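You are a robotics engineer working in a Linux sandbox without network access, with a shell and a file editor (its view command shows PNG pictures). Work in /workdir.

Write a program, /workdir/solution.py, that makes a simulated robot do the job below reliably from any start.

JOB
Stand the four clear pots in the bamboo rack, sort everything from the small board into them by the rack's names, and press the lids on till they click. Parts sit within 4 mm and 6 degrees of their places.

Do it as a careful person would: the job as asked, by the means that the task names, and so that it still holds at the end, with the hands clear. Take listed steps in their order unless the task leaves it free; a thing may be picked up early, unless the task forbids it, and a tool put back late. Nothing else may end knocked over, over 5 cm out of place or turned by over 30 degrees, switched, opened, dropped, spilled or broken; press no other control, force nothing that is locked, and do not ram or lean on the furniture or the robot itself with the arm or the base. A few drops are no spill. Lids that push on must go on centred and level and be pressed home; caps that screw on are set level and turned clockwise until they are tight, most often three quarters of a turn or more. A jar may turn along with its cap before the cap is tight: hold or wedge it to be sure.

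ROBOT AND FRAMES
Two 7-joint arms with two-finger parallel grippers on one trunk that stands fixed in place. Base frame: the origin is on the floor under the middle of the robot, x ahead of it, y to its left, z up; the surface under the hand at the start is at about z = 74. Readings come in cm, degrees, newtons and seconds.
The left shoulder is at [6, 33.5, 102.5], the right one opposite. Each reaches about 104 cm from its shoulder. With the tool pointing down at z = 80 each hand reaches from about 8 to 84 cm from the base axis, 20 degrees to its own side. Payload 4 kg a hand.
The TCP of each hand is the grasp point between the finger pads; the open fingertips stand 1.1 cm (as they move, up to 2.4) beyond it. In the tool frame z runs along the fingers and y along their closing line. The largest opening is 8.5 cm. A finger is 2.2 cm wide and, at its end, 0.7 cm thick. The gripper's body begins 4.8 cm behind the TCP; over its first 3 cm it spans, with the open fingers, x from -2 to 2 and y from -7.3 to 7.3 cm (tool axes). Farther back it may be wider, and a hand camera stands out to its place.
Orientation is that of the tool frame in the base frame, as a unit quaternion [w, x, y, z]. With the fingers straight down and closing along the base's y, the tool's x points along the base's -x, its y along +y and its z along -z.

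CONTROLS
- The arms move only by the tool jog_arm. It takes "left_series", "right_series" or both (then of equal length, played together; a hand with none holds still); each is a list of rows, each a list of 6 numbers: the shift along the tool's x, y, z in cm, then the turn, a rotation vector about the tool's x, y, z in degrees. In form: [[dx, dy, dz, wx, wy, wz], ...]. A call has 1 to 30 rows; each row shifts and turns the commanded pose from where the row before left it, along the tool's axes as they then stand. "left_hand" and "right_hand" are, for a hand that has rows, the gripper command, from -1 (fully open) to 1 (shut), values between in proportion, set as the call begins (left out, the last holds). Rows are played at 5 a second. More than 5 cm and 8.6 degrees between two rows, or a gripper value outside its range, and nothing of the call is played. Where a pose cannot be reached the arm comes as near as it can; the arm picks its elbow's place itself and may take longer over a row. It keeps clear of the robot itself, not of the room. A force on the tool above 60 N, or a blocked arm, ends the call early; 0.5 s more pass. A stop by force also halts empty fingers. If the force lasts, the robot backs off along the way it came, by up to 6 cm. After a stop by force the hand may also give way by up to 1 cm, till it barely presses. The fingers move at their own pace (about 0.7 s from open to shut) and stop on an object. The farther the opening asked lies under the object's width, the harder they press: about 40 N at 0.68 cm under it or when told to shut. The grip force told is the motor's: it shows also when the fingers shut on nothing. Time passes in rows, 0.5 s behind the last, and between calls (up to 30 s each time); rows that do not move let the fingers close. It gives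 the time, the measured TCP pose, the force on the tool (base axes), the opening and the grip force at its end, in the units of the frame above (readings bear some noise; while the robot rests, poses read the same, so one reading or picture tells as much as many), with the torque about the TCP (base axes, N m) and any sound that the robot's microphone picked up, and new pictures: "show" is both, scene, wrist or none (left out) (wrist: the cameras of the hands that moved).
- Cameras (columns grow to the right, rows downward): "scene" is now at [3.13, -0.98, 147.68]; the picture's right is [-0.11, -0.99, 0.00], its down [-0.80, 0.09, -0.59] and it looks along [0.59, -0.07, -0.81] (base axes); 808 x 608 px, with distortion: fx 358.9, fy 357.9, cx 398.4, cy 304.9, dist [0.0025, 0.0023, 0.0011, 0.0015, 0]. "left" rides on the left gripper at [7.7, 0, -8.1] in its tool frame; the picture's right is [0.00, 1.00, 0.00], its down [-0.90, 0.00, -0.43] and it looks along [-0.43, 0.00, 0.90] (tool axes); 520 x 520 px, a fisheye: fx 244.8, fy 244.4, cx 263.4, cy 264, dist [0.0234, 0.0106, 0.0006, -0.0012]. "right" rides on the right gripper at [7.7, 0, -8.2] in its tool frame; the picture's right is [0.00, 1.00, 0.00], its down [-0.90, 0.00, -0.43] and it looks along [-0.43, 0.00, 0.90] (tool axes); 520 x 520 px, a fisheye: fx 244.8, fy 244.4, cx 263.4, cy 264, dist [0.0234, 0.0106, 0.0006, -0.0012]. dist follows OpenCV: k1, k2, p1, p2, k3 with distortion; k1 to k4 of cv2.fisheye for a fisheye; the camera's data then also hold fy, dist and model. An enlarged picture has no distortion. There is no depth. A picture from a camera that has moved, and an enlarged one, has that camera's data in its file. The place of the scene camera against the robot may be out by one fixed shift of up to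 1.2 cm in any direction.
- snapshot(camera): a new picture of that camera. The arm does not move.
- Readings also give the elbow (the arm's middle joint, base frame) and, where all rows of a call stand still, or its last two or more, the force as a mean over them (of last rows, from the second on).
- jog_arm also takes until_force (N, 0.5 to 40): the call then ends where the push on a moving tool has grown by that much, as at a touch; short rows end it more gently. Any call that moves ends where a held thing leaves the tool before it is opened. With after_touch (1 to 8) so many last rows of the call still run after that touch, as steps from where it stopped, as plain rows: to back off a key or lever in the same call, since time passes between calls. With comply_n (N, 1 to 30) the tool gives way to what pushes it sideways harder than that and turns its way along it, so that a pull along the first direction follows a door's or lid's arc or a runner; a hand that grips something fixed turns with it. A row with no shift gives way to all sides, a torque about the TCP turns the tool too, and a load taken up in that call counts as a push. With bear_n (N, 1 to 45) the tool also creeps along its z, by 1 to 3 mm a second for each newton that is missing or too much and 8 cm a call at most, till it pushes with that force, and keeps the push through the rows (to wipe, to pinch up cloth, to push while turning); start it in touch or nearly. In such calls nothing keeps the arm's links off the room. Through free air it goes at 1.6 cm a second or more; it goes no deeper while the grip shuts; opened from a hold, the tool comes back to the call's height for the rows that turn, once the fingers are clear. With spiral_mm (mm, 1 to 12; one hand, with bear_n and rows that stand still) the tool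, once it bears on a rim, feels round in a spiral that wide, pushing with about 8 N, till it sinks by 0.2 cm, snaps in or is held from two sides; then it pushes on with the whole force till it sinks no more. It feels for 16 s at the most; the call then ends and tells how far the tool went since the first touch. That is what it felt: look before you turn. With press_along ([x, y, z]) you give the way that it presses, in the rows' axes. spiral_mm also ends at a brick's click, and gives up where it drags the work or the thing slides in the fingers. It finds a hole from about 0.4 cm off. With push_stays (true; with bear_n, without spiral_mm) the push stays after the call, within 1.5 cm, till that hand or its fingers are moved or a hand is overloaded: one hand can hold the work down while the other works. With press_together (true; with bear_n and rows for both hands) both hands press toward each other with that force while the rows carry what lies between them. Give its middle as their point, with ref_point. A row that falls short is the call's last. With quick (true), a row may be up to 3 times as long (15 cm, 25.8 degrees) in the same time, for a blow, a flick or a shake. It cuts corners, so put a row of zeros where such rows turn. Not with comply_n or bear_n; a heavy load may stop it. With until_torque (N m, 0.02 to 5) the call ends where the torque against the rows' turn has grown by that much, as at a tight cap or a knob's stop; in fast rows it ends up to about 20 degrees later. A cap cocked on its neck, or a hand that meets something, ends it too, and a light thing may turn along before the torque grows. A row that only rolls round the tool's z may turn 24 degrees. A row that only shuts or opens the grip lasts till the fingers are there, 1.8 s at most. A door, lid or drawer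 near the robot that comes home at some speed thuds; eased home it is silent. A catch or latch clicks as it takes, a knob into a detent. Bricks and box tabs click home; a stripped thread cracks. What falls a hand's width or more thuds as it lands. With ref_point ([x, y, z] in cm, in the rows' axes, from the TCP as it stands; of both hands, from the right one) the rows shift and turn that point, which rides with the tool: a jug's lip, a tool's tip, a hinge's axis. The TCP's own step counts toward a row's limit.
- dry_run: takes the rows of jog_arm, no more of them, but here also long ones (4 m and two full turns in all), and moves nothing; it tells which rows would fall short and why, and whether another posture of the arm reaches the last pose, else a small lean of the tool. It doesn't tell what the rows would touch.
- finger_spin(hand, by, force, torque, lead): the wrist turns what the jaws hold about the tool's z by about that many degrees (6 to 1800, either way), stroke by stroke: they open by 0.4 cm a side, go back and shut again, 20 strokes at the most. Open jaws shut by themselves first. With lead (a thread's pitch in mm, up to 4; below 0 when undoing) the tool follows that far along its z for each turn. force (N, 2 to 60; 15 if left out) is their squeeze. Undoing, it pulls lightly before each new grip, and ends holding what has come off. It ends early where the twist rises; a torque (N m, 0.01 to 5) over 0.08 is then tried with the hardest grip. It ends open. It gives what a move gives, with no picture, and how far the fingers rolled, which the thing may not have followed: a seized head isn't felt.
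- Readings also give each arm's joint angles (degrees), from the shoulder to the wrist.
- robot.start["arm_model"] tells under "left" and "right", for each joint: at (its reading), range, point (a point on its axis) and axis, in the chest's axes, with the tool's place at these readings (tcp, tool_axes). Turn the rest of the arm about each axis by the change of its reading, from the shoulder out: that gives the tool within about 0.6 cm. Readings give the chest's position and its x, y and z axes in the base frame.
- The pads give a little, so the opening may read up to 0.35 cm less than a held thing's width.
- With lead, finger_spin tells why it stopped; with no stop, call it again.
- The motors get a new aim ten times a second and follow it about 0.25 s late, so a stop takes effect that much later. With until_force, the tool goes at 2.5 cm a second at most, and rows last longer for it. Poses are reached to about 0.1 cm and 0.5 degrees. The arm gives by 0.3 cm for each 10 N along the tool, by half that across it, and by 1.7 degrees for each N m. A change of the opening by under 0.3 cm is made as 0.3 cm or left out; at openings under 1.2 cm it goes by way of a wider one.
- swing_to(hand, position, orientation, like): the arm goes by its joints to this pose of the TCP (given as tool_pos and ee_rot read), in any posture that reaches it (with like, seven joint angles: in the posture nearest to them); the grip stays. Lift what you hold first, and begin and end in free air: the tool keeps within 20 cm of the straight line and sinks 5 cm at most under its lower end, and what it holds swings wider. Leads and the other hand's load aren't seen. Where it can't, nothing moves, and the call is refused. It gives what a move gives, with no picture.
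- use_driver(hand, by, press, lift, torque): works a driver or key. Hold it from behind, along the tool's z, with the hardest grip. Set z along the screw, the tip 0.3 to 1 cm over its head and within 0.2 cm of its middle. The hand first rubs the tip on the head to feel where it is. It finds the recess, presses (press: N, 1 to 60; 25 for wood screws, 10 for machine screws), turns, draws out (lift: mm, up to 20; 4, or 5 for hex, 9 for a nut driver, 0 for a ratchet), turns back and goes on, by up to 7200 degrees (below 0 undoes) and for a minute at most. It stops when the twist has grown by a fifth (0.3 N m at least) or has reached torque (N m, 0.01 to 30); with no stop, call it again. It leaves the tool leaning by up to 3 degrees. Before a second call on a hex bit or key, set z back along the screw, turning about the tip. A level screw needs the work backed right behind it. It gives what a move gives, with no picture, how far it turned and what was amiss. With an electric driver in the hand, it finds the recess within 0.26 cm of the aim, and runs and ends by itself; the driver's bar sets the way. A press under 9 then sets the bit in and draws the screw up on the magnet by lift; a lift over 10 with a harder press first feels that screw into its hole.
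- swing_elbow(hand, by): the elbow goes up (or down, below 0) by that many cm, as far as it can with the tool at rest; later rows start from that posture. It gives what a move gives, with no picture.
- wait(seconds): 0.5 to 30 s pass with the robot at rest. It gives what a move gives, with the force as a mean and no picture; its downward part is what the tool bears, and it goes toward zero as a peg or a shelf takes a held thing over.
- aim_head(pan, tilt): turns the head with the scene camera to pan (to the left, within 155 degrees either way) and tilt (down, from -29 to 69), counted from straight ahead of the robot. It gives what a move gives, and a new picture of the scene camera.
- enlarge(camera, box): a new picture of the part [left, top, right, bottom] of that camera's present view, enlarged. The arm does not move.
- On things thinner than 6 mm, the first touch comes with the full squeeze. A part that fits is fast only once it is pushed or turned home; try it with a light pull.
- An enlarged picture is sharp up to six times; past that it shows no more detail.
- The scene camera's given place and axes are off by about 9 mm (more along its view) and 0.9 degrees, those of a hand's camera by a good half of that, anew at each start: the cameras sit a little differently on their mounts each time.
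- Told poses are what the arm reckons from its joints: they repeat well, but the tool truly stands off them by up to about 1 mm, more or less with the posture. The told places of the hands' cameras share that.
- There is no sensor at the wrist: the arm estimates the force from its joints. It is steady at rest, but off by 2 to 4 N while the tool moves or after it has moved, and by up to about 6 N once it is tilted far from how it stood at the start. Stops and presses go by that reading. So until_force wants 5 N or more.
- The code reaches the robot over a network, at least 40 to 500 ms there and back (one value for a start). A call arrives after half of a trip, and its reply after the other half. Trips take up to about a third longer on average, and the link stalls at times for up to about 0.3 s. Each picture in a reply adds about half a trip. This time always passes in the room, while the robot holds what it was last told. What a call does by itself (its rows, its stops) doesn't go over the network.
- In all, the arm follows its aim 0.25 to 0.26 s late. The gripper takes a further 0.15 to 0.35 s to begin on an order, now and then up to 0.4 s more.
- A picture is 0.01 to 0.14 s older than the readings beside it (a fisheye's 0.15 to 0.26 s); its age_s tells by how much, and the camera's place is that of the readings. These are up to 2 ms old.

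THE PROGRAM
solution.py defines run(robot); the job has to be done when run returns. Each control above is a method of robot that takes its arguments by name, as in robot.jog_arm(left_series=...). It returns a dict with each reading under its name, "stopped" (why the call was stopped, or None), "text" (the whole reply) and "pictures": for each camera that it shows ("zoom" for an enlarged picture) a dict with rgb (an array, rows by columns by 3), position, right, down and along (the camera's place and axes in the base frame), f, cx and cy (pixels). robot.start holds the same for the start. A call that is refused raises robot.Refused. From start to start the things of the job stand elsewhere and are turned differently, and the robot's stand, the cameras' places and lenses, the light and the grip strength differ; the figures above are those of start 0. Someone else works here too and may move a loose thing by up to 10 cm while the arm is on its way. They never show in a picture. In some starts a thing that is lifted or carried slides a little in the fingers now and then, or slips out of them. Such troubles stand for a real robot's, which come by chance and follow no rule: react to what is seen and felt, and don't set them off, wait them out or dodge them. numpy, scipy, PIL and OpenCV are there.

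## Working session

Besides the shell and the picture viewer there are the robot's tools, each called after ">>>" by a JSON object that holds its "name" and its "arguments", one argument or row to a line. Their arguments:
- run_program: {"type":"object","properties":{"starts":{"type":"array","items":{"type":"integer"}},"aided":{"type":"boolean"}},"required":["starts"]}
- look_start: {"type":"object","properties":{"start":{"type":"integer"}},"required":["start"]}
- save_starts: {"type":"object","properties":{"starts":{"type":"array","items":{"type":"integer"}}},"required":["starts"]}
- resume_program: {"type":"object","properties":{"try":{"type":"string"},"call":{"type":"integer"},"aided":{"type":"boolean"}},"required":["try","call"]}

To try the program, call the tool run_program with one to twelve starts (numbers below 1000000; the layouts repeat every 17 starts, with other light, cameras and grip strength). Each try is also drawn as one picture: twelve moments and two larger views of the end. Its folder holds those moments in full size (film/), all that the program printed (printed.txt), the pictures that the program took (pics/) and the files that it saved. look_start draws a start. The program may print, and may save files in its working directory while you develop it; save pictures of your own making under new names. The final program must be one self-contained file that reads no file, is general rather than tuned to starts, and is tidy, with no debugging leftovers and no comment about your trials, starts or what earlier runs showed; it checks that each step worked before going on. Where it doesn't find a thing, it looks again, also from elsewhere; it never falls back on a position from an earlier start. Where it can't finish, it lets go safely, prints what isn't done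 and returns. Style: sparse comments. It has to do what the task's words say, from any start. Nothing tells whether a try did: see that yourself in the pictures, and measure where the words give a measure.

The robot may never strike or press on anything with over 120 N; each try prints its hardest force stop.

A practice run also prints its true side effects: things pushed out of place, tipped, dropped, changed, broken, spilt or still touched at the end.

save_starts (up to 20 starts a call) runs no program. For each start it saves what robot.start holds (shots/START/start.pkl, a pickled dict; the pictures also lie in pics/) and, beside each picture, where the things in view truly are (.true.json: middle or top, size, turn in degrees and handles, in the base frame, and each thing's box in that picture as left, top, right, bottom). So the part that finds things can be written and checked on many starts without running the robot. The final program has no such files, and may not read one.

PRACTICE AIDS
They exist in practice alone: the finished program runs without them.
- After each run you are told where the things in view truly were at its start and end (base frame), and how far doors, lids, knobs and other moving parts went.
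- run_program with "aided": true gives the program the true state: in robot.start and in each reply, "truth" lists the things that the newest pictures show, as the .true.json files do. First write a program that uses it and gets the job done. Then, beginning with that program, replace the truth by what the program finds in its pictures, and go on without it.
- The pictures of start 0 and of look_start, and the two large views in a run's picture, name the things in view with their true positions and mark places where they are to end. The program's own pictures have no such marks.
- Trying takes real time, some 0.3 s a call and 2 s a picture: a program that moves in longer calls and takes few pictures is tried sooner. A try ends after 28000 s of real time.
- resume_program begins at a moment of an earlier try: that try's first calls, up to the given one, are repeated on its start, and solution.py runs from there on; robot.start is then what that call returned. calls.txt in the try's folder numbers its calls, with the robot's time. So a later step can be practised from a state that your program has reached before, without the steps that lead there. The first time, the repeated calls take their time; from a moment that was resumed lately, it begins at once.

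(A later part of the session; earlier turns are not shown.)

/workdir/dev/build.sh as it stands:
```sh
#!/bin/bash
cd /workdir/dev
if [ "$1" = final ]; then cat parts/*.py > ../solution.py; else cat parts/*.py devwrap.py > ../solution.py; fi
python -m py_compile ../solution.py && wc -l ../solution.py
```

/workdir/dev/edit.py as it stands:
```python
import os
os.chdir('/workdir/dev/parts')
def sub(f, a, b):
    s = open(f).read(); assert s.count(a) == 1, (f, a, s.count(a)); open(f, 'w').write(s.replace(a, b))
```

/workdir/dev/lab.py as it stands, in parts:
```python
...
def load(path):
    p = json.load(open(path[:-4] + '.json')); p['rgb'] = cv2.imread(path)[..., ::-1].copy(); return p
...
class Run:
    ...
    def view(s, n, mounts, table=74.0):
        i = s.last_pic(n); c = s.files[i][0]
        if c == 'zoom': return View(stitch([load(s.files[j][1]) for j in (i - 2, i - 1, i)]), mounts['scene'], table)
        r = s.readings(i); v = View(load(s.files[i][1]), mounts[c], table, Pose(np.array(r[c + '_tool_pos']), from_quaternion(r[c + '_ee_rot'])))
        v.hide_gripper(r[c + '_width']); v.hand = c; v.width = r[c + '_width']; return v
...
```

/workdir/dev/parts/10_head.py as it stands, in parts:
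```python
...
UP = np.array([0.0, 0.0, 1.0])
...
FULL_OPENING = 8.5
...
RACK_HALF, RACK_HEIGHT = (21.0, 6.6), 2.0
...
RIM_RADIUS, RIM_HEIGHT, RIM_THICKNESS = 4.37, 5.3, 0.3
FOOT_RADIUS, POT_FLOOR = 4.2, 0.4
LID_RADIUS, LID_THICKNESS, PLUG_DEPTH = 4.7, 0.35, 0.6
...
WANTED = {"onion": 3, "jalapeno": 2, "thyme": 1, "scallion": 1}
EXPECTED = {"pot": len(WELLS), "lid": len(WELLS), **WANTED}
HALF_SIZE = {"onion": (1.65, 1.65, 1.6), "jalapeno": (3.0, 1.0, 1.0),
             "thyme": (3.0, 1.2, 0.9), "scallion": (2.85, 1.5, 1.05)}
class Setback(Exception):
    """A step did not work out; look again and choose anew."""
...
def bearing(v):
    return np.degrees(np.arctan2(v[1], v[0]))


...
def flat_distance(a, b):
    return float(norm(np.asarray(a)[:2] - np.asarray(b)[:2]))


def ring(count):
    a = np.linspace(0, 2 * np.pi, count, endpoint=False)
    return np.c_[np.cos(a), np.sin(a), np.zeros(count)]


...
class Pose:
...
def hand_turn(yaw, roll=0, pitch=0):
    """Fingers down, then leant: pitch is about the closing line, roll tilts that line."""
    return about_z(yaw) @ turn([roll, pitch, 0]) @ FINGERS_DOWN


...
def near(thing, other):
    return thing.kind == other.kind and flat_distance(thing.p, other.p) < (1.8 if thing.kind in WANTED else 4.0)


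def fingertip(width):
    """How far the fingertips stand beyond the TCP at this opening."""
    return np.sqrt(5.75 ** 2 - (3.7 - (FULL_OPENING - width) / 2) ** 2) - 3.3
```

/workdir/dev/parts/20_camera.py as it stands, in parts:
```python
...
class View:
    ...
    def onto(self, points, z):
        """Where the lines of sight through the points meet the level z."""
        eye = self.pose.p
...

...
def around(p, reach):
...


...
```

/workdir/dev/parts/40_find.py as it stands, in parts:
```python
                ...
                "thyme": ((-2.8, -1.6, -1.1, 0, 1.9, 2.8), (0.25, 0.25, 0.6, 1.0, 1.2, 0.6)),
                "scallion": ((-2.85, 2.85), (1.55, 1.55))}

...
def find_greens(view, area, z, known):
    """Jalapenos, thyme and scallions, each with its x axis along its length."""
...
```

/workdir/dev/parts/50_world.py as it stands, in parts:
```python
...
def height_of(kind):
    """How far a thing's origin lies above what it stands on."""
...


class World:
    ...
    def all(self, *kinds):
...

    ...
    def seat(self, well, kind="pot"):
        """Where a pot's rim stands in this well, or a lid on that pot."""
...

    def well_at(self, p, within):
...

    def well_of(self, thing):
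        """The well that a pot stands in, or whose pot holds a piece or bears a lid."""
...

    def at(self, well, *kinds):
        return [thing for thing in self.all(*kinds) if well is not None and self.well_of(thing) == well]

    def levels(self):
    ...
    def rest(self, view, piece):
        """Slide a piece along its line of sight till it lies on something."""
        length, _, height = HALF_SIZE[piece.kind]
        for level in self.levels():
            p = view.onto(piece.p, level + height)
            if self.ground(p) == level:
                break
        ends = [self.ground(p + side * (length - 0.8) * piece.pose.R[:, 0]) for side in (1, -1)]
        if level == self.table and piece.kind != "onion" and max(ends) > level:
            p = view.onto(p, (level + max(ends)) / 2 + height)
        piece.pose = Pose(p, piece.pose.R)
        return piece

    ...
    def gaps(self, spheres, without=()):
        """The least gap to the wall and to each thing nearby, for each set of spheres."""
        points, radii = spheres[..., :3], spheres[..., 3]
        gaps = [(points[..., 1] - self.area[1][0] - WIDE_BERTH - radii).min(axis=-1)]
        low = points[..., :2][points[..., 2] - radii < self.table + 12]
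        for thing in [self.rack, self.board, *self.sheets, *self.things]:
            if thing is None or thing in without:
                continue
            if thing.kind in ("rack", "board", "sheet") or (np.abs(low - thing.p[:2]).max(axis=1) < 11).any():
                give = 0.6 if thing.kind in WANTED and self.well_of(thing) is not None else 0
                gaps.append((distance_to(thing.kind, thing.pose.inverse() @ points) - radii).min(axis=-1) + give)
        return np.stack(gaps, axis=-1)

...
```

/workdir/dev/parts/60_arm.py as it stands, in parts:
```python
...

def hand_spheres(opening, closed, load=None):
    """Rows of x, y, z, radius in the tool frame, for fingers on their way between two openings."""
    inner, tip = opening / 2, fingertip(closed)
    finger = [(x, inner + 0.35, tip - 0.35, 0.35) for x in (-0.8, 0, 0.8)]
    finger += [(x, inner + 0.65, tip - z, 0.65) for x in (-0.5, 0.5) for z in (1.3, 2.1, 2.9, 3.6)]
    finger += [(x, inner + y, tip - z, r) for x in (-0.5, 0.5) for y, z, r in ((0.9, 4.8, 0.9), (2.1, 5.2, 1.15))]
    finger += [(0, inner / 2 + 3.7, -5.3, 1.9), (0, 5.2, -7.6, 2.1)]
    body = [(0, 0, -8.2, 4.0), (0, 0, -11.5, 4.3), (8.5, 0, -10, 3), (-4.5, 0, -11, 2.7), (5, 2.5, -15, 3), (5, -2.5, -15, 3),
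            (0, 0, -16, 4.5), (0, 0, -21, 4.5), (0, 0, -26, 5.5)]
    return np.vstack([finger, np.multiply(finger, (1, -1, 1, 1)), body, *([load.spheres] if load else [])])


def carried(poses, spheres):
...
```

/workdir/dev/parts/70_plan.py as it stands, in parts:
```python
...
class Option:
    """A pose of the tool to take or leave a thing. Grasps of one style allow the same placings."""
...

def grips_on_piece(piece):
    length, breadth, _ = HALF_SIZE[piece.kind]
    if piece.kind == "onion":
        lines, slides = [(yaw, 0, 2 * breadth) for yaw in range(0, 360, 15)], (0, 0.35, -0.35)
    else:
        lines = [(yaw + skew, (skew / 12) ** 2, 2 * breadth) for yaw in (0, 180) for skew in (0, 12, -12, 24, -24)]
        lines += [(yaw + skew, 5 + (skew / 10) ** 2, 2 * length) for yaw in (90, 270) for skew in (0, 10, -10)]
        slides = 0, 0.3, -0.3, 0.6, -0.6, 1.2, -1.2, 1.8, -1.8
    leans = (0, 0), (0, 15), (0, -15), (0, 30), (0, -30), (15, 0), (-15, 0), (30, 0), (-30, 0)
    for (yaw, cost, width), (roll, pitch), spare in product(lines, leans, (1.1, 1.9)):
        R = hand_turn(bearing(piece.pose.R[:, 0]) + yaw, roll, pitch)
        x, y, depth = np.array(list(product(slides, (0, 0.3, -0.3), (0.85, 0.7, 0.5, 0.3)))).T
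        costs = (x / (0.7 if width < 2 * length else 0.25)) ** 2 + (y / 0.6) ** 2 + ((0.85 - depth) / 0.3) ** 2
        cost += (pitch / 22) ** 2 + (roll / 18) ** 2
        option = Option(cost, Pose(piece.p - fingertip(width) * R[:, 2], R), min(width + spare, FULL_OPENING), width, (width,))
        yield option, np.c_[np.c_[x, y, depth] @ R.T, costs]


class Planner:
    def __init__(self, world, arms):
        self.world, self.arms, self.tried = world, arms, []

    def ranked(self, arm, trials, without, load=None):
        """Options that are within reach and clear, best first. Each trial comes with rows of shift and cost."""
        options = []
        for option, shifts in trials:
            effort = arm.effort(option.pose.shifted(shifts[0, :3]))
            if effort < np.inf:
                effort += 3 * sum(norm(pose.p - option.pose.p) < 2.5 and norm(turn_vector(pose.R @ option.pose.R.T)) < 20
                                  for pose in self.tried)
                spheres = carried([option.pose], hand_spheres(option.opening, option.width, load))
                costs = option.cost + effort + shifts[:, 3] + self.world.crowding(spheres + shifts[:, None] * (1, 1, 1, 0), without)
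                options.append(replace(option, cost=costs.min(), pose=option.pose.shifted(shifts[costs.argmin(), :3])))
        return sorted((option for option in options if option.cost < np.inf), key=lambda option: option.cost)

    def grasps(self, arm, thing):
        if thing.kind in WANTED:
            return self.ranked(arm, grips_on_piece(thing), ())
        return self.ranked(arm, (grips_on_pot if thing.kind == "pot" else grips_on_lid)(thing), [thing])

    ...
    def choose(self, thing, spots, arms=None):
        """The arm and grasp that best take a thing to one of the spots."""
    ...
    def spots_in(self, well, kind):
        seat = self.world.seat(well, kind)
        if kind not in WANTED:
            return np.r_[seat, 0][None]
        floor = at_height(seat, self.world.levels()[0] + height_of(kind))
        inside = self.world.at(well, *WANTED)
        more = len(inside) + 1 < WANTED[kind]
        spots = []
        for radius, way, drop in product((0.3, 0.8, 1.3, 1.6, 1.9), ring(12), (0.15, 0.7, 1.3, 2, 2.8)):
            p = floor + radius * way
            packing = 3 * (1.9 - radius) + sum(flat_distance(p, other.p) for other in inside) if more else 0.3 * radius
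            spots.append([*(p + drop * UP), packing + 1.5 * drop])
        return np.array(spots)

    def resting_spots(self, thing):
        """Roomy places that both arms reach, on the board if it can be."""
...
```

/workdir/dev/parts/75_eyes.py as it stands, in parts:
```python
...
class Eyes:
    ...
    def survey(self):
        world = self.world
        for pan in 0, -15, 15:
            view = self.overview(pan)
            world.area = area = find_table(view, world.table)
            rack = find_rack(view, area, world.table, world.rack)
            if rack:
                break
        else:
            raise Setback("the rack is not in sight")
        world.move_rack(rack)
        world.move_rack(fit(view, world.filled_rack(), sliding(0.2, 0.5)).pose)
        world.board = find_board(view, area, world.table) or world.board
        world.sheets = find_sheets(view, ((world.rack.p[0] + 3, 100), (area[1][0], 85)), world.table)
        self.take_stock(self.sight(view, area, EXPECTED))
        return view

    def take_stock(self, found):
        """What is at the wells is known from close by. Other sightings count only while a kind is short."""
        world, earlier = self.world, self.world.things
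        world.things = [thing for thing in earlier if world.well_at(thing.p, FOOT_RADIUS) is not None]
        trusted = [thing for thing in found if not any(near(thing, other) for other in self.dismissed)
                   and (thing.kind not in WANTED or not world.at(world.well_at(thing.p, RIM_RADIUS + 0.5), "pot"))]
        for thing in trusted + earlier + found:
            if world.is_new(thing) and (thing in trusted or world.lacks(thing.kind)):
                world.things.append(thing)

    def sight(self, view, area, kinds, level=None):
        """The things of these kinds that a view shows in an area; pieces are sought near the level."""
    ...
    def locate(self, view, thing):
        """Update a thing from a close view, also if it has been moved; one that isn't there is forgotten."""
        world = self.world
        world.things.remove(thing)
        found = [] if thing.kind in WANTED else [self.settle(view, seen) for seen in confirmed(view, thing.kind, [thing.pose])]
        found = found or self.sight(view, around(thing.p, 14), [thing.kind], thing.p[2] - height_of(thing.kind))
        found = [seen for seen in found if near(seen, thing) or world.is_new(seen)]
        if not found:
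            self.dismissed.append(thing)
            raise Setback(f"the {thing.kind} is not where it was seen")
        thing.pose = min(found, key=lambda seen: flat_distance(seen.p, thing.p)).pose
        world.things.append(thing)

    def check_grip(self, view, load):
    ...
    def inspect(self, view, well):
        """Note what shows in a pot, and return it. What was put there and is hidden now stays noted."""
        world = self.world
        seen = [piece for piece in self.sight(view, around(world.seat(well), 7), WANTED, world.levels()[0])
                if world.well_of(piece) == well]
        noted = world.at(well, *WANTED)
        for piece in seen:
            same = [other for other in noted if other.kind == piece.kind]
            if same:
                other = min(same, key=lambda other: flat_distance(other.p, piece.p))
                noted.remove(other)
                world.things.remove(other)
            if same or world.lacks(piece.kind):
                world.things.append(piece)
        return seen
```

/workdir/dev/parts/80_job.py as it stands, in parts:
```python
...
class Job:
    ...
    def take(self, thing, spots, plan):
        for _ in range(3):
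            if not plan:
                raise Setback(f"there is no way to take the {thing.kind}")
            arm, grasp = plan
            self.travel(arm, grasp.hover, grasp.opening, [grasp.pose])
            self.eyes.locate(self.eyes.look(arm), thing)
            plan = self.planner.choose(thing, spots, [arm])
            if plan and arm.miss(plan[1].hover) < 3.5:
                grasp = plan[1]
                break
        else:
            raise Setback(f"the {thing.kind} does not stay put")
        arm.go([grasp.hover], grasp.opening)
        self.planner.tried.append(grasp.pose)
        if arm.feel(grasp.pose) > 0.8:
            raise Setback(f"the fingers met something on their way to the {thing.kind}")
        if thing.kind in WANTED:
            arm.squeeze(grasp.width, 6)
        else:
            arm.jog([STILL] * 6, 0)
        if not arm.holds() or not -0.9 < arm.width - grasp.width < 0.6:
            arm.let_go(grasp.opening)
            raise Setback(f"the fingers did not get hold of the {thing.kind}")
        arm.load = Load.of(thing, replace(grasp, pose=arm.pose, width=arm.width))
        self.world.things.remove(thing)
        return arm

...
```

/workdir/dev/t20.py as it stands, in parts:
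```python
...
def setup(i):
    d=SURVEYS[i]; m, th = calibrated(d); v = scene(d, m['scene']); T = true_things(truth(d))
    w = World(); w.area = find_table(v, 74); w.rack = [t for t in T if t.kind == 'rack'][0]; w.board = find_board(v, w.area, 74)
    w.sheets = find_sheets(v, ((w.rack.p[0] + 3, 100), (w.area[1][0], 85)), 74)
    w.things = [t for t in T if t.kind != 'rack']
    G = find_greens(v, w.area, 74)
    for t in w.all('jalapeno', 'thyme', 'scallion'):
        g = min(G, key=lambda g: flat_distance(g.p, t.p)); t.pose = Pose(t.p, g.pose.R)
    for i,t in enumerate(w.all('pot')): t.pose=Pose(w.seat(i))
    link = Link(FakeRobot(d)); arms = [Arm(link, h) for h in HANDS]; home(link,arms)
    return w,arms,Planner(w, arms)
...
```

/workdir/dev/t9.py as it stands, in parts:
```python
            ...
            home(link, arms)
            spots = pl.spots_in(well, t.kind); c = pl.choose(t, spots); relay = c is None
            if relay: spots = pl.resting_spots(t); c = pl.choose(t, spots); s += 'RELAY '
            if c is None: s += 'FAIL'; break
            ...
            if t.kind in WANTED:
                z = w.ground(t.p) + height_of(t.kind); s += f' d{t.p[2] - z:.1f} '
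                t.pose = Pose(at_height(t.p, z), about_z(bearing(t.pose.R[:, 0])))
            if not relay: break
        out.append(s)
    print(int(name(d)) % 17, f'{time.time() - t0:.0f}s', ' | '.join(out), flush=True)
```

```bash
cd /workdir/dev; python - <<'EOF'
from edit import *
sub('40_find.py','"scallion": ((-2.85, 2.85), (1.55, 1.55))','"scallion": ((-3.15, 3.15), (1.55, 1.55))')
sub('50_world.py','''        if thing.kind in WANTED:
            return self.well_at(thing.p, FOOT_RADIUS)
''','''        if thing.kind in WANTED:
            return None if self.piled(thing) else self.well_at(thing.p, FOOT_RADIUS)
''')
sub('50_world.py','''    def at(self, well, *kinds):''','''    def piled(self, piece):
        """Whether an onion lies on others in a pot, too high for the lid."""
        top = piece.p[2] + height_of(piece.kind)
        in_pot = self.well_at(piece.p, FOOT_RADIUS) is not None
        return piece.kind == "onion" and in_pot and top > self.seat(0, "lid")[2] - PLUG_DEPTH / 2

    def behind_pot(self, view, piece):
        wells = [self.well_at(view.onto(piece.p, self.table + z), RIM_RADIUS + 0.5) for z in (RACK_HEIGHT, RIM_HEIGHT)]
        return any(self.at(well, "pot") for well in wells)

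    def at(self, well, *kinds):''')
sub('50_world.py','''        length, _, height = HALF_SIZE[piece.kind]
        for level in self.levels():''','''        length, _, height = HALF_SIZE[piece.kind]
        if self.piled(piece):
            return piece
        for level in self.levels():''')
sub('50_world.py','''                give = 0.6 if thing.kind in WANTED and self.well_of(thing) is not None else 0
''','''                give = 0.7 * HALF_SIZE[thing.kind][2] if thing.kind in WANTED and self.well_of(thing) is not None else 0
''')
sub('75_eyes.py','''        self.take_stock(self.sight(view, area, EXPECTED))
        return view
''','''        found = self.sight(view, area, EXPECTED)
        self.take_stock([thing for thing in found if not (thing.kind in WANTED and world.behind_pot(view, thing))])
        return view

    def dismiss(self, thing):
        self.world.things.remove(thing)
        self.dismissed.append(thing)

    def doubts(self, thing):
        return sum(near(thing, other) for other in self.dismissed)
''')
sub('75_eyes.py','''        """What is at the wells is known from close by. Other sightings count only while a kind is short."""
        world, earlier = self.world, self.world.things
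        world.things = [thing for thing in earlier if world.well_at(thing.p, FOOT_RADIUS) is not None]
        trusted = [thing for thing in found if not any(near(thing, other) for other in self.dismissed)
                   and (thing.kind not in WANTED or not world.at(world.well_at(thing.p, RIM_RADIUS + 0.5), "pot"))]
        for thing in trusted + earlier + found:
''','''        """What is at the wells is known from close by. Older or doubtful sightings count only while a kind is short."""
        world, earlier = self.world, self.world.things
        world.things = [thing for thing in earlier if world.well_at(thing.p, FOOT_RADIUS) is not None]
        trusted, doubtful = ([thing for thing in found if self.doubts(thing) == count] for count in (0, 1))
        for thing in trusted + earlier + doubtful:
''')
sub('75_eyes.py','''        world.things.remove(thing)
        found = [] if''','''        found = [] if''')
sub('75_eyes.py','''            self.dismissed.append(thing)
            raise Setback(f"the {thing.kind} is not where it was seen")
        thing.pose = min(found, key=lambda seen: flat_distance(seen.p, thing.p)).pose
        world.things.append(thing)
''','''            self.dismiss(thing)
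            raise Setback(f"the {thing.kind} is not where it was seen")
        thing.pose = min(found, key=lambda seen: flat_distance(seen.p, thing.p)).pose
''')
sub('75_eyes.py','''        seen = [piece for piece in self.sight(view, around(world.seat(well), 7), WANTED, world.levels()[0])
                if world.well_of(piece) == well]
        noted = world.at(well, *WANTED)
''','''        sighted = self.sight(view, around(world.seat(well), 7), WANTED, world.levels()[0])
        seen, noted = ([piece for piece in pieces if world.well_at(piece.p, FOOT_RADIUS) == well]
                       for pieces in (sighted, world.all(*WANTED)))
''')
sub('80_job.py','''            if not plan:
                raise Setback(f"there is no way to take the {thing.kind}")
''','''            if not plan:
                self.eyes.dismiss(thing)
                raise Setback(f"there is no way to take the {thing.kind}")
''')
sub('70_plan.py','''        for radius, way, drop in product((0.3, 0.8, 1.3, 1.6, 1.9), ring(12), (0.15, 0.7, 1.3, 2, 2.8)):
            p = floor + radius * way
            packing = 3 * (1.9 - radius) + sum(flat_distance(p, other.p) for other in inside) if more else 0.3 * radius
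            spots.append([*(p + drop * UP), packing + 1.5 * drop])
        return np.array(spots)
''','''        for radius, way, drop in product((0.3, 0.8, 1.3, 1.6, 1.9), ring(16), (0.15, 0.7, 1.3, 2, 2.8)):
            p = floor + radius * way
            apart = np.array([flat_distance(p, other.p) - 2 * HALF_SIZE[kind][1] for other in inside])
            packing = 3 * (1.9 - radius) + np.maximum(apart, 0).sum() if more else 0.3 * radius
            spots.append([*(p + drop * UP), packing + 6 * np.maximum(-apart, 0).sum() + 1.5 * drop])
        return np.array(sorted(spots, key=lambda spot: spot[3])[:250])
''')
sub('70_plan.py','''    def ranked(self, arm, trials, without, load=None):
''','''    def ranked(self, arm, trials, without, load=None, closing_on=None):
''')
sub('70_plan.py','''                spheres = carried([option.pose], hand_spheres(option.opening, option.width, load))
                costs = option.cost + effort + shifts[:, 3] + self.world.crowding(spheres + shifts[:, None] * (1, 1, 1, 0), without)
''','''                stages = [(hand_spheres(option.opening, option.width, load), without)]
                stages += [(finger_spheres(option.width, option.width), [closing_on])] if closing_on else []
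                crowding = [self.world.crowding(carried([option.pose], spheres) + shifts[:, None] * (1, 1, 1, 0), ignored)
                            for spheres, ignored in stages]
                costs = option.cost + effort + shifts[:, 3] + np.max(crowding, axis=0)
''')
sub('70_plan.py','''            return self.ranked(arm, grips_on_piece(thing), ())''','''            return self.ranked(arm, grips_on_piece(thing), (), closing_on=thing)''')
sub('60_arm.py','''def hand_spheres(opening, closed, load=None):
    """Rows''','''def finger_spheres(opening, closed):
    """Rows''')
sub('60_arm.py','''    finger += [(x, inner + y, tip - z, r) for x in (-0.5, 0.5) for y, z, r in ((0.9, 4.8, 0.9), (2.1, 5.2, 1.15))]
    finger += [(0, inner / 2 + 3.7, -5.3, 1.9), (0, 5.2, -7.6, 2.1)]
''','''    return np.vstack([finger, np.multiply(finger, (1, -1, 1, 1))])


def hand_spheres(opening, closed, load=None):
    inner, tip = opening / 2, fingertip(closed)
    knuckle = [(x, inner + y, tip - z, r) for x in (-0.5, 0.5) for y, z, r in ((0.9, 4.8, 0.9), (2.1, 5.2, 1.15))]
    knuckle += [(0, inner / 2 + 3.7, -5.3, 1.9), (0, 5.2, -7.6, 2.1)]
''')
sub('60_arm.py','''    return np.vstack([finger, np.multiply(finger, (1, -1, 1, 1)), body, *([load.spheres] if load else [])])''',
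'''    hand = [finger_spheres(opening, closed), knuckle, np.multiply(knuckle, (1, -1, 1, 1)), body]
    return np.vstack(hand + ([load.spheres] if load else []))''')
s=open('../t9.py').read().replace("find_greens(v, w.area, 74)","find_greens(v, w.area, 74, [])").replace("s += f' d{t.p[2] - z:.1f} '","o = t.p - w.seat(well); s += f' d{t.p[2] - z:.1f}' + ('' if relay else f'@{norm(o[:2]):.1f}/{bearing(o):.0f}') + ' '")
s=s.replace("relay = c is None\n            if relay: spots = pl.resting_spots(t); c = pl.choose(t, spots); s += 'RELAY '","relay = False\n            if not c or c[1].cost > 4:\n                hw = pl.resting_spots(t); c2 = pl.choose(t, hw)\n                if not c or c2 and c2[1].cost < c[1].cost - 3: relay = True; c = c2; spots = hw; s += 'RELAY '")
s=s.replace("        out.append(s)\n","        if t.kind in WANTED or 'FAIL' in s or 'RELAY' in s: out.append(s)\n")
open('../t9.py','w').write(s)
s=open('../t20.py').read().replace("find_greens(v, w.area, 74)","find_greens(v, w.area, 74, [])"); open('../t20.py','w').write(s)
EOF
(python t9.py 0 1 2 3 4 5 6 7 > o1.txt 2>&1 &) ; timeout 570 python t9.py 8 9 10 11 12 13 14 15 16 > o2.txt 2>&1; cat o1.txt o2.txt
```

```text
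0 77s oni0:L 0.1/y149>3.7/y90/r0p15 n3 d0.7@1.6/-90  | oni0:L 0.1/y58>4.7/y90/r-0p-15 n3 d0.7@1.6/90  | oni0:L 0.2/y100>17.5/y-0/r0p-15 n3 d1.3@1.6/0  | jal1:L 1.6/y-155>5.8/y45/r-15p0 n4 d2.0@1.3/-23  | jal1:L 1.1/y175>3.8/y45 n4 d1.3@0.8/135  | thy2:RELAY L 5.8/y180>1.4/y75 n3 d0.2 R 0.3/y-15>2.1/y-90 n4 d1.3@0.3/90  | sca3:R 1.1/y20>2.0/y-105 n4 d1.3@0.3/-113 
1 51s oni0:L 0.1/y52>3.7/y135/r0p15 n3 d0.7@1.6/-45  | oni0:L 0.4/y178>6.0/y135 n3 d2.0@1.6/135  | oni0:L 0.7/y27/r-0p-15>17.2/y45/r0p-15 n3 d1.3@1.6/45  | jal1:L 0.1/y-170>6.0/y45/r-15p0 n4 d2.0@1.3/-45  | jal1:L 0.9/y85>3.9/y105/r0p15 n4 d1.3@0.8/157  | thy2:L 8.5/y53>5.0/y-0/r0p-15 n4 d1.3@0.3/180  | sca3:R 2.3/y-85/r0p15>2.6/y-90 n4 d1.3@0.3/-90 
2 60s oni0:L 0.0/y62>3.7/y90/r0p15 n3 d0.7@1.6/-90  | oni0:L 1.4/y75/r-15p0>5.8/y45/r0p-15 n3 d0.7@1.6/45  | oni0:L 0.8/y55/r-15p0>13.3/y135 n3 d2.0@1.6/135  | jal1:L 0.8/y145/r0p15>5.8/y120/r0p15 n4 d1.3@1.3/0  | jal1:R 2.5/y-115>3.2/y-90 n3 d2.0@0.8/157  | thy2:L 0.0/y120>6.1/y135/r0p15 n4 d2.0@0.3/0  | sca3:R 0.9/y-40>2.0/y-105 n4 d1.3@0.3/-113 
3 48s oni0:L 0.2/y94>3.7/y135/r0p15 n3 d0.7@1.6/-45  | oni0:L 0.6/y42/r0p-15>6.2/y135 n3 d2.0@1.6/135  | oni0:L 0.5/y180>17.4/y45/r0p-15 n3 d1.3@1.6/45  | jal1:L 0.9/y130>6.0/y60/r-15p-0 n4 d2.0@1.3/-22  | jal1:L 0.9/y90>4.0/y120/r0p15 n4 d1.3@0.8/180  | thy2:L 0.3/y160>4.9/y135/r0p15 n4 d1.3@0.3/-45  | sca3:R 2.7/y-85/r0p15>2.6/y-90 n4 d1.3@0.3/-90 
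4 79s oni0:L 0.0/y85>3.7/y90/r0p15 n3 d0.7@1.6/-90  | oni0:L 0.2/y55>5.3/y90/r-0p-15 n3 d0.7@1.6/90  | oni0:L 0.1/y51>17.4/y-0/r0p-15 n3 d1.3@1.6/0  | jal1:L 1.3/y15>5.8/y105/r0p15 n4 d1.3@1.3/-23  | jal1:R 0.9/y-40>2.9/y-105 n3 d1.3@0.8/157  | thy2:R 1.7/y-20>2.1/y-90 n4 d1.3@0.3/90  | sca3:R 5.7/y-75/r15p0>1.4/y-90 n3 d0.7@0.3/-90 
5 69s oni0:L 0.9/y84/r-15p-0>3.7/y90 n3 d0.7@1.3/-90  | oni0:L 0.4/y43>6.1/y90/r-0p-15 n3 d0.7@1.6/90  | oni0:L 0.1/y48>18.7/y180 n3 d2.0@1.6/0  | jal1:L 0.1/y170>5.3/y90 n4 d1.3@1.3/0  | jal1:L 0.9/y80>2.7/y90 n3 d1.3@0.8/180  | thy2:L 5.5/y70/r-0p15>2.8/y105/r0p15 n4 d1.3@0.3/-67  | sca3:R 0.4/y10>2.2/y-90 n4 d1.3@0.3/-90 
6 54s oni0:L 2.0/y78/r-15p0>3.8/y135/r0p15 n3 d0.7@1.6/-45  | oni0:L 0.0/y52>6.7/y135 n3 d2.0@1.6/135  | oni0:L 0.0/y58>18.0/y45/r0p-15 n3 d1.3@1.6/45  | jal1:L 0.9/y135/r0p15>6.2/y150/r-0p15 n4 d1.3@1.3/-90  | jal1:L 0.0/y100>4.8/y135/r0p15 n4 d2.0@0.8/90  | thy2:RELAY L 0.5/y-155>1.7/y75 n3 d0.2 R 0.3/y-105>2.1/y-90 n3 d1.3@0.3/90  | sca3:R 1.6/y-30>2.0/y-105 n4 d1.3@0.3/67 
7 59s oni0:L 0.1/y48>3.7/y90 n3 d0.7@1.3/-90  | oni0:L 0.1/y49>6.2/y90/r-0p-15 n3 d0.7@1.6/90  | oni0:R 0.5/y-39/r-0p-15>18.9/y-0/r0p-15 n3 d2.0@1.6/0  | jal1:L 1.0/y45>5.8/y105/r0p15 n4 d1.3@1.3/-23  | jal1:L 0.8/y95>3.4/y75 n3 d2.0@0.8/135  | thy2:R 1.7/y-0>2.1/y-90 n4 d1.3@0.3/90  | sca3:L 0.0/y105>6.1/y135/r0p15 n4 d1.3@0.3/67 
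8 63s oni0:L 0.1/y54>3.7/y90 n3 d0.7@1.3/-90  | oni0:L 0.6/y31/r0p-15>6.1/y90/r-0p-15 n3 d0.7@1.6/90  | oni0:L 0.1/y57>18.7/y180 n3 d2.0@1.6/0  | jal1:L 1.1/y-175>5.5/y90 n4 d1.3@1.3/0  | jal1:L 0.0/y70>3.3/y60 n4 d2.0@0.8/180  | thy2:L 0.4/y35>4.0/y120/r0p15 n5 d1.3@0.3/-67  | sca3:R 1.8/y25/r-15p-0>2.0/y-105 n4 d1.3@0.3/67 
9 64s oni0:L 0.1/y56>3.7/y90 n3 d0.7@1.3/-90  | oni0:L 0.0/y89>6.3/y90/r-0p-15 n3 d0.7@1.6/90  | oni0:L 0.0/y94>18.8/y180 n3 d2.0@1.6/180  | jal1:L 1.1/y-175>5.8/y105/r0p15 n4 d1.3@1.3/-23  | jal1:L 0.3/y35>3.7/y75 n4 d2.0@0.8/135  | thy2:L 1.3/y85>4.2/y135/r0p15 n4 d1.3@0.3/-45  | sca3:R 1.1/y-145>2.0/y-105 n4 d1.3@0.3/67 
10 45s oni0:L 0.0/y124>3.8/y135/r0p15 n3 d0.7@1.6/-45  | oni0:L 0.0/y85>6.7/y135 n3 d2.0@1.6/135  | oni0:L 0.1/y74>17.8/y45/r0p-15 n3 d1.3@1.6/45  | jal1:L 0.2/y80>6.3/y60/r-15p-0 n4 d2.0@1.3/-23  | jal1:L 1.1/y40>4.1/y120/r0p15 n4 d1.3@0.8/180  | thy2:L 5.6/y-152>5.4/y150/r-0p15 n3 d2.0@0.3/0  | sca3:R 3.2/y10/r-0p-15>2.6/y-105 n4 d1.3@0.3/67 
11 82s oni0:L 0.1/y54>3.7/y90/r0p15 n3 d0.7@1.6/-90  | oni0:L 0.1/y59>4.7/y90/r-0p-15 n3 d0.7@1.6/90  | oni0:L 0.6/y18/r0p-15>17.4/y180/r0p15 n3 d1.3@1.6/0  | jal1:L 1.9/y35>4.8/y90/r-15p0 n4 d1.3@1.6/0  | jal1:RELAY L 8.2/y80>1.2/y75 n3 d0.2 R 0.0/y-25>2.9/y-90 n3 d1.3@0.8/180  | thy2:L 0.1/y60>4.6/y135/r0p15 n4 d2.0@0.3/0  | sca3:R 1.0/y-85>2.0/y-105 n4 d1.3@0.3/67 
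12 44s oni0:L 0.1/y62>4.5/y135/r0p15 n3 d0.7@1.6/-45  | oni0:L 0.1/y54>8.3/y120/r-15p-0 n3 d2.8@1.6/112  | oni0:L 0.1/y50>16.9/y30/r-15p0 n3 d2.8@1.6/-135  | jal1:L 2.1/y70/r0p-15>7.9/y75/r-15p0 n4 d2.0@1.3/-45  | jal1:L 1.0/y155>4.9/y150/r-0p15 n4 d1.3@0.8/135  | thy2:RELAY L 1.4/y165>1.5/y75 n3 d0.2 R 0.3/y-105>4.1/y-150/r0p15 n3 d1.3@0.3/23  | sca3:R 2.2/y-140/r0p15>2.9/y-150/r0p15 n4 d1.3@0.3/22 
13 77s oni0:L 0.5/y31/r0p-15>3.7/y90 n3 d0.7@1.3/-90  | oni0:L 0.1/y176>6.1/y90/r-0p-15 n3 d0.7@1.6/90  | oni0:L 0.1/y61>18.7/y180 n3 d2.0@1.6/180  | jal1:L 1.0/y35>5.7/y90 n5 d1.3@1.3/0  | jal1:L 0.9/y55>2.9/y90 n4 d1.3@0.8/180  | thy2:R 8.4/y-122>2.0/y-90 n4 d1.3@0.3/67  | sca3:R 3.7/y-140/r0p30>3.5/y-90/r0p15 n4 d1.3@0.3/90 
14 63s oni0:L 1.1/y54/r-15p0>3.7/y90/r0p15 n3 d0.7@1.6/-90  | oni0:L 0.1/y51>5.2/y90/r-0p-15 n3 d0.7@1.6/90  | oni0:L 0.9/y64/r-15p0>17.5/y180/r0p15 n3 d1.3@1.6/0  | jal1:L 0.9/y125>5.8/y45/r-15p0 n4 d2.0@1.3/-45  | jal1:L 0.9/y85>3.9/y105/r0p15 n5 d1.3@0.8/157  | thy2:L 0.3/y60>4.8/y135/r0p15 n4 d1.3@0.3/-45  | sca3:R 1.1/y-115>2.0/y-105 n4 d1.3@0.3/67 
15 76s oni0:L 0.0/y77>3.7/y90 n3 d0.7@1.3/90  | oni0:L 1.4/y53/r-15p-0>6.1/y90/r0p15 n3 d0.7@1.6/-90  | oni0:L 0.1/y57>18.7/y180 n3 d2.0@1.6/180  | jal1:L 0.9/y85>5.8/y105/r0p15 n5 d1.3@1.3/-23  | jal1:L 0.8/y145/r0p15>3.4/y30 n4 d1.3@0.8/157  | thy2:L 1.5/y30>4.1/y135/r0p15 n4 d1.3@0.3/-45  | sca3:RELAY L 0.0/y100>1.6/y90 n3 d0.2 R 0.0/y-90>2.2/y-90 n4 d1.3@0.3/-90 
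```

```bash
cd /workdir/dev; python - <<'EOF'
from edit import *
sub('50_world.py','give = 0.7 * HALF_SIZE[thing.kind][2] if','give = 0.5 if')
sub('70_plan.py','''    if piece.kind == "onion":
        lines, slides = [(yaw, 0, 2 * breadth) for yaw in range(0, 360, 15)], (0, 0.35, -0.35)
    else:
''','''    if piece.kind == "onion":
        # Held off centre, an onion can be set against the pot's wall, which leaves room for the others.
        lines, slides, best = [(yaw, 0, 2 * breadth) for yaw in range(0, 360, 15)], (0, 0.3, -0.3, 0.55, -0.55), 0.55
    else:
''')
sub('70_plan.py','''        slides = 0, 0.3, -0.3, 0.6, -0.6, 1.2, -1.2, 1.8, -1.8
''','''        slides, best = (0, 0.3, -0.3, 0.6, -0.6, 1.2, -1.2, 1.8, -1.8), 0
''')
sub('70_plan.py','''        costs = (x / (0.7 if width < 2 * length else 0.25)) ** 2 +''','''        costs = ((np.abs(x) - best) / (0.7 if width < 2 * length else 0.25)) ** 2 +''')
sub('70_plan.py','product((0.3, 0.8, 1.3, 1.6, 1.9), ring(16)','product((0.3, 0.8, 1.3, 1.6, 1.9, 2.2), ring(16)')
sub('70_plan.py','3 * (1.9 - radius)','3 * (2.2 - radius)')
EOF
sed -i "s/        if t.kind in WANTED or 'FAIL'/        if t.kind in os.environ.get('K','onion,jalapeno,thyme,scallion') or 'FAIL'/" t9.py
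(K=onion python t9.py 0 1 2 > o1.txt 2>&1 &) ; K=onion timeout 570 python t9.py 5 12 7 > o2.txt 2>&1; sleep 10; cat o1.txt o2.txt
```

```text
0 79s oni0:L 0.2/y44>2.9/y90 n3 d0.7@1.9/-90  | oni0:L 0.1/y58>3.1/y45 n3 d0.7@1.9/45  | oni0:L 0.0/y100>7.6/y-15/r15p0 n3 d2.8@2.2/158  | thy2:RELAY L 5.8/y180>1.4/y75 n3 d0.2 R 0.3/y-15>2.1/y-90 n4 d1.3@0.3/90 
1 54s oni0:L 0.1/y52>3.6/y45 n3 d0.7@1.9/45  | oni0:L 0.1/y178>3.4/y180 n3 d0.7@1.9/180  | oni0:L 0.7/y27/r-0p-15>7.6/y-75/r15p0 n4 d2.8@2.2/-67 
5 70s oni0:L 1.0/y84/r-15p-0>2.9/y90 n3 d0.7@1.9/90  | oni0:L 0.3/y58>3.1/y45 n3 d0.7@1.9/-135  | oni0:R 2.0/y-102/r-0p30>6.6/y-30/r15p0 n3 d2.8@2.2/-23 
12 48s oni0:L 0.1/y62>5.6/y-0/r0p-15 n3 d1.3@2.2/0  | oni0:L 0.1/y54>5.7/y180/r0p15 n3 d0.7@1.3/180  | oni0:L 0.1/y50>13.9/y75/r-15p0 n3 d2.8@2.2/67  | thy2:RELAY L 1.4/y165>1.5/y75 n3 d0.2 R 0.3/y-105>4.1/y-150/r0p15 n3 d1.3@0.3/23 
7 61s oni0:L 0.1/y48>2.9/y90 n3 d0.7@1.9/-90  | oni0:L 0.1/y49>3.1/y45 n3 d0.7@1.9/45  | oni0:R 0.5/y-39/r-0p-15>6.9/y165/r-15p0 n4 d2.8@2.2/158 
```

```bash
cd /workdir/dev; python - <<'EOF'
from edit import *
s=open('70_plan.py').read()
a,b=s.index('def grips_on_piece'),s.index('class Planner')
s=s[:a]+'''def closing_lines(kind):
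    """Rows of yaw against the piece's length, cost, width, best place along the fingers' edge, and leeway there."""
    length, breadth, _ = HALF_SIZE[kind]
    if kind == "onion":
        # Held off centre, an onion can be set against the pot's wall, which leaves room for the others.
        return [(yaw, 0, 2 * breadth, place, 0.3) for yaw in range(0, 360, 15) for place in (0.55, -0.55)]
    across = [(yaw + skew, (skew / 12) ** 2, 2 * breadth, 0, 0.7) for yaw in (0, 180) for skew in (0, 12, -12, 24, -24)]
    return across + [(yaw + skew, 5 + (skew / 10) ** 2, 2 * length, 0, 0.25) for yaw in (90, 270) for skew in (0, 10, -10)]


def grips_on_piece(piece):
    leans = (0, 0), (0, 15), (0, -15), (0, 30), (0, -30), (15, 0), (-15, 0), (30, 0), (-30, 0)
    for (yaw, cost, width, place, leeway), (roll, pitch), spare in product(closing_lines(piece.kind), leans, (1.1, 1.9)):
        R = hand_turn(bearing(piece.pose.R[:, 0]) + yaw, roll, pitch)
        slides = place * np.array([1, 0.5, 0]) if place else (0, 0.3, -0.3, 0.6, -0.6, 1.2, -1.2, 1.8, -1.8)
        x, y, depth = np.array(list(product(slides, (0, 0.3, -0.3), (0.85, 0.7, 0.5, 0.3)))).T
        costs = ((x - place) / leeway) ** 2 + (y / 0.6) ** 2 + ((0.85 - depth) / 0.3) ** 2
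        cost += (pitch / 22) ** 2 + (roll / 18) ** 2
        pose = Pose(piece.p - fingertip(width) * R[:, 2], R)
        yield Option(cost, pose, min(width + spare, FULL_OPENING), width, (width, place)), np.c_[np.c_[x, y, depth] @ R.T, costs]


'''+s[b:]
open('70_plan.py','w').write(s)
sub('70_plan.py','3 * (2.2 - radius)','5 * (2.2 - radius)')
EOF
(K=onion python t9.py 0 1 2 > o1.txt 2>&1 &) ; K=onion timeout 570 python t9.py 5 12 7 > o2.txt 2>&1; sleep 30; cat o1.txt o2.txt
```

```text
0 89s oni0:L 0.2/y44>3.5/y90 n3 d0.7@1.9/-90  | oni0:L 0.1/y58>3.7/y45 n3 d0.7@1.9/45  | oni0:L 0.0/y100>7.6/y-15/r15p0 n3 d2.8@2.2/158  | thy2:RELAY L 5.8/y180>1.4/y75 n3 d0.2 R 0.3/y-15>2.1/y-90 n4 d1.3@0.3/90 
1 71s oni0:L 0.1/y52>3.9/y135/r0p15 n3 d1.3@2.2/-45  | oni0:L 0.1/y178>4.1/y90 n3 d0.7@1.9/90  | oni0:L 0.6/y27/r-0p-15>6.8/y-165/r15p0 n4 d2.8@2.2/-157  | jal1:RELAY L 0.1/y-170>1.7/y75 n3 d0.2 RELAY L 0.0/y75>1.0/y75 n3 d0.2 
2 89s oni0:L 0.0/y62>3.9/y90/r0p15 n3 d1.3@2.2/-90  | oni0:L 1.5/y75/r-15p0>4.5/y45 n3 d0.7@1.9/45  | oni0:L 0.8/y25/r-0p-15>6.7/y150/r15p0 n3 d2.8@2.2/158  | jal1:RELAY L 0.8/y145/r0p15>2.1/y90/r0p15 n4 d0.2 RELAY L 0.0/y90>1.0/y75 n3 d0.2 
5 93s oni0:L 1.0/y69/r-15p-0>3.5/y90 n3 d0.7@1.9/90  | oni0:L 0.4/y58>3.7/y45 n3 d0.7@1.9/-135  | oni0:L 0.1/y48>6.7/y165/r15p-0 n3 d2.8@2.2/-22  | jal1:RELAY L 0.1/y170>1.7/y75 n3 d0.2 RELAY L 0.0/y75>1.0/y75 n3 d0.2 
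12 72s oni0:L 0.1/y62>4.6/y135/r0p15 n3 d1.3@2.2/-45  | oni0:L 0.1/y54>6.3/y75/r-15p0 n3 d2.8@2.2/67  | oni0:L 0.1/y50>5.8/y180/r0p15 n3 d2.0@1.6/180  | jal1:RELAY L 2.1/y70/r0p-15>2.4/y75/r0p-15 n3 d0.2 RELAY L 0.0/y75>1.0/y75 n3 d0.2  | jal1:RELAY L 1.0/y155>1.7/y75 n3 d0.2 RELAY L 0.0/y75>1.0/y75 n3 d0.2  | thy2:RELAY L 1.4/y165>2.7/y75 n4 d0.2 R 0.5/y-105>4.1/y-150/r0p15 n3 d1.3@0.3/23 
7 73s oni0:L 0.1/y48>3.5/y90 n3 d0.7@1.9/-90  | oni0:L 0.1/y49>3.7/y45 n3 d0.7@1.9/45  | oni0:R 0.5/y-39/r-0p-15>6.7/y-15/r15p0 n4 d2.8@2.2/158 
```

```bash
cd /workdir/dev; python - <<'EOF'
from edit import *
sub('70_plan.py','''        spots = []
        for radius, way, drop in product((0.3, 0.8, 1.3, 1.6, 1.9, 2.2), ring(16), (0.15, 0.7, 1.3, 2, 2.8)):''','''        radii, spots = (0.8, 1.4, 1.7, 2.0, 2.2) if kind == "onion" else (0.3, 0.8, 1.3), []
        for radius, way, drop in product(radii, ring(16), (0.15, 0.7, 1.3, 2, 2.8)):''')
sub('70_plan.py','5 * (2.2 - radius)','4 * (radii[-1] - radius)')
sub('70_plan.py','''        return np.array(sorted(spots, key=lambda spot: spot[3])[:250])''','''        return np.array(spots)''')
EOF
(python t9.py 0 1 > o1.txt 2>&1 &) ; timeout 570 python t9.py 5 12 > o2.txt 2>&1; sleep 20; cat o1.txt o2.txt; python t12.py jalapeno,scallion,thyme,onion '017*'; ./build.sh
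```

```text
0 104s oni0:L 0.2/y44>3.0/y90 n3 d0.7@2.0/-90  | oni0:L 0.1/y58>3.4/y45 n3 d0.7@2.0/45  | oni0:R 0.8/y-80/r0p15>6.5/y165/r-15p0 n3 d2.8@2.0/157  | jal1:L 1.6/y-155>4.0/y90/r-15p0 n4 d2.0@1.3/22  | jal1:L 1.1/y175>4.4/y105/r0p15 n4 d2.0@0.8/-135  | thy2:RELAY L 5.8/y180>1.4/y75 n3 d0.2 R 0.3/y-15>2.1/y-90 n4 d1.3@0.3/90  | sca3:R 1.1/y20>2.0/y-105 n4 d1.3@0.3/-113 
5 95s oni0:L 1.0/y69/r-15p-0>3.0/y90 n3 d0.7@2.0/90  | oni0:L 0.4/y58>3.4/y45 n3 d0.7@2.0/-135  | oni0:L 0.1/y48>6.3/y165/r15p-0 n3 d2.8@2.0/-23  | jal1:L 0.1/y170>3.4/y90 n4 d1.3@1.3/0  | jal1:L 0.9/y80>3.3/y90 n3 d2.0@0.8/180  | thy2:L 5.5/y70/r-0p15>2.8/y105/r0p15 n4 d1.3@0.3/-67  | sca3:R 0.4/y10>2.2/y-90 n4 d1.3@0.3/-90 
12 51s oni0:L 0.1/y62>4.3/y135/r0p15 n3 d1.3@2.2/-45  | oni0:L 0.1/y54>6.3/y75/r-15p0 n3 d2.0@2.0/67  | oni0:L 0.1/y50>7.0/y180/r0p15 n3 d2.0@1.7/180  | jal1:L 2.1/y70/r0p-15>5.6/y75/r-15p0 n4 d2.0@1.3/-45  | jal1:L 1.0/y155>5.6/y150/r-0p15 n4 d2.0@0.8/113  | thy2:RELAY L 1.4/y165>1.5/y75 n3 d0.2 R 0.3/y-105>4.1/y-150/r0p15 n3 d1.3@0.3/23  | sca3:R 2.2/y-140/r0p15>2.9/y-150/r0p15 n4 d1.3@0.3/22 
29 found; rms [0.21 0.14 0.07] median [0.11 0.11 0.03] 6 shown
1816 ../solution.py
```

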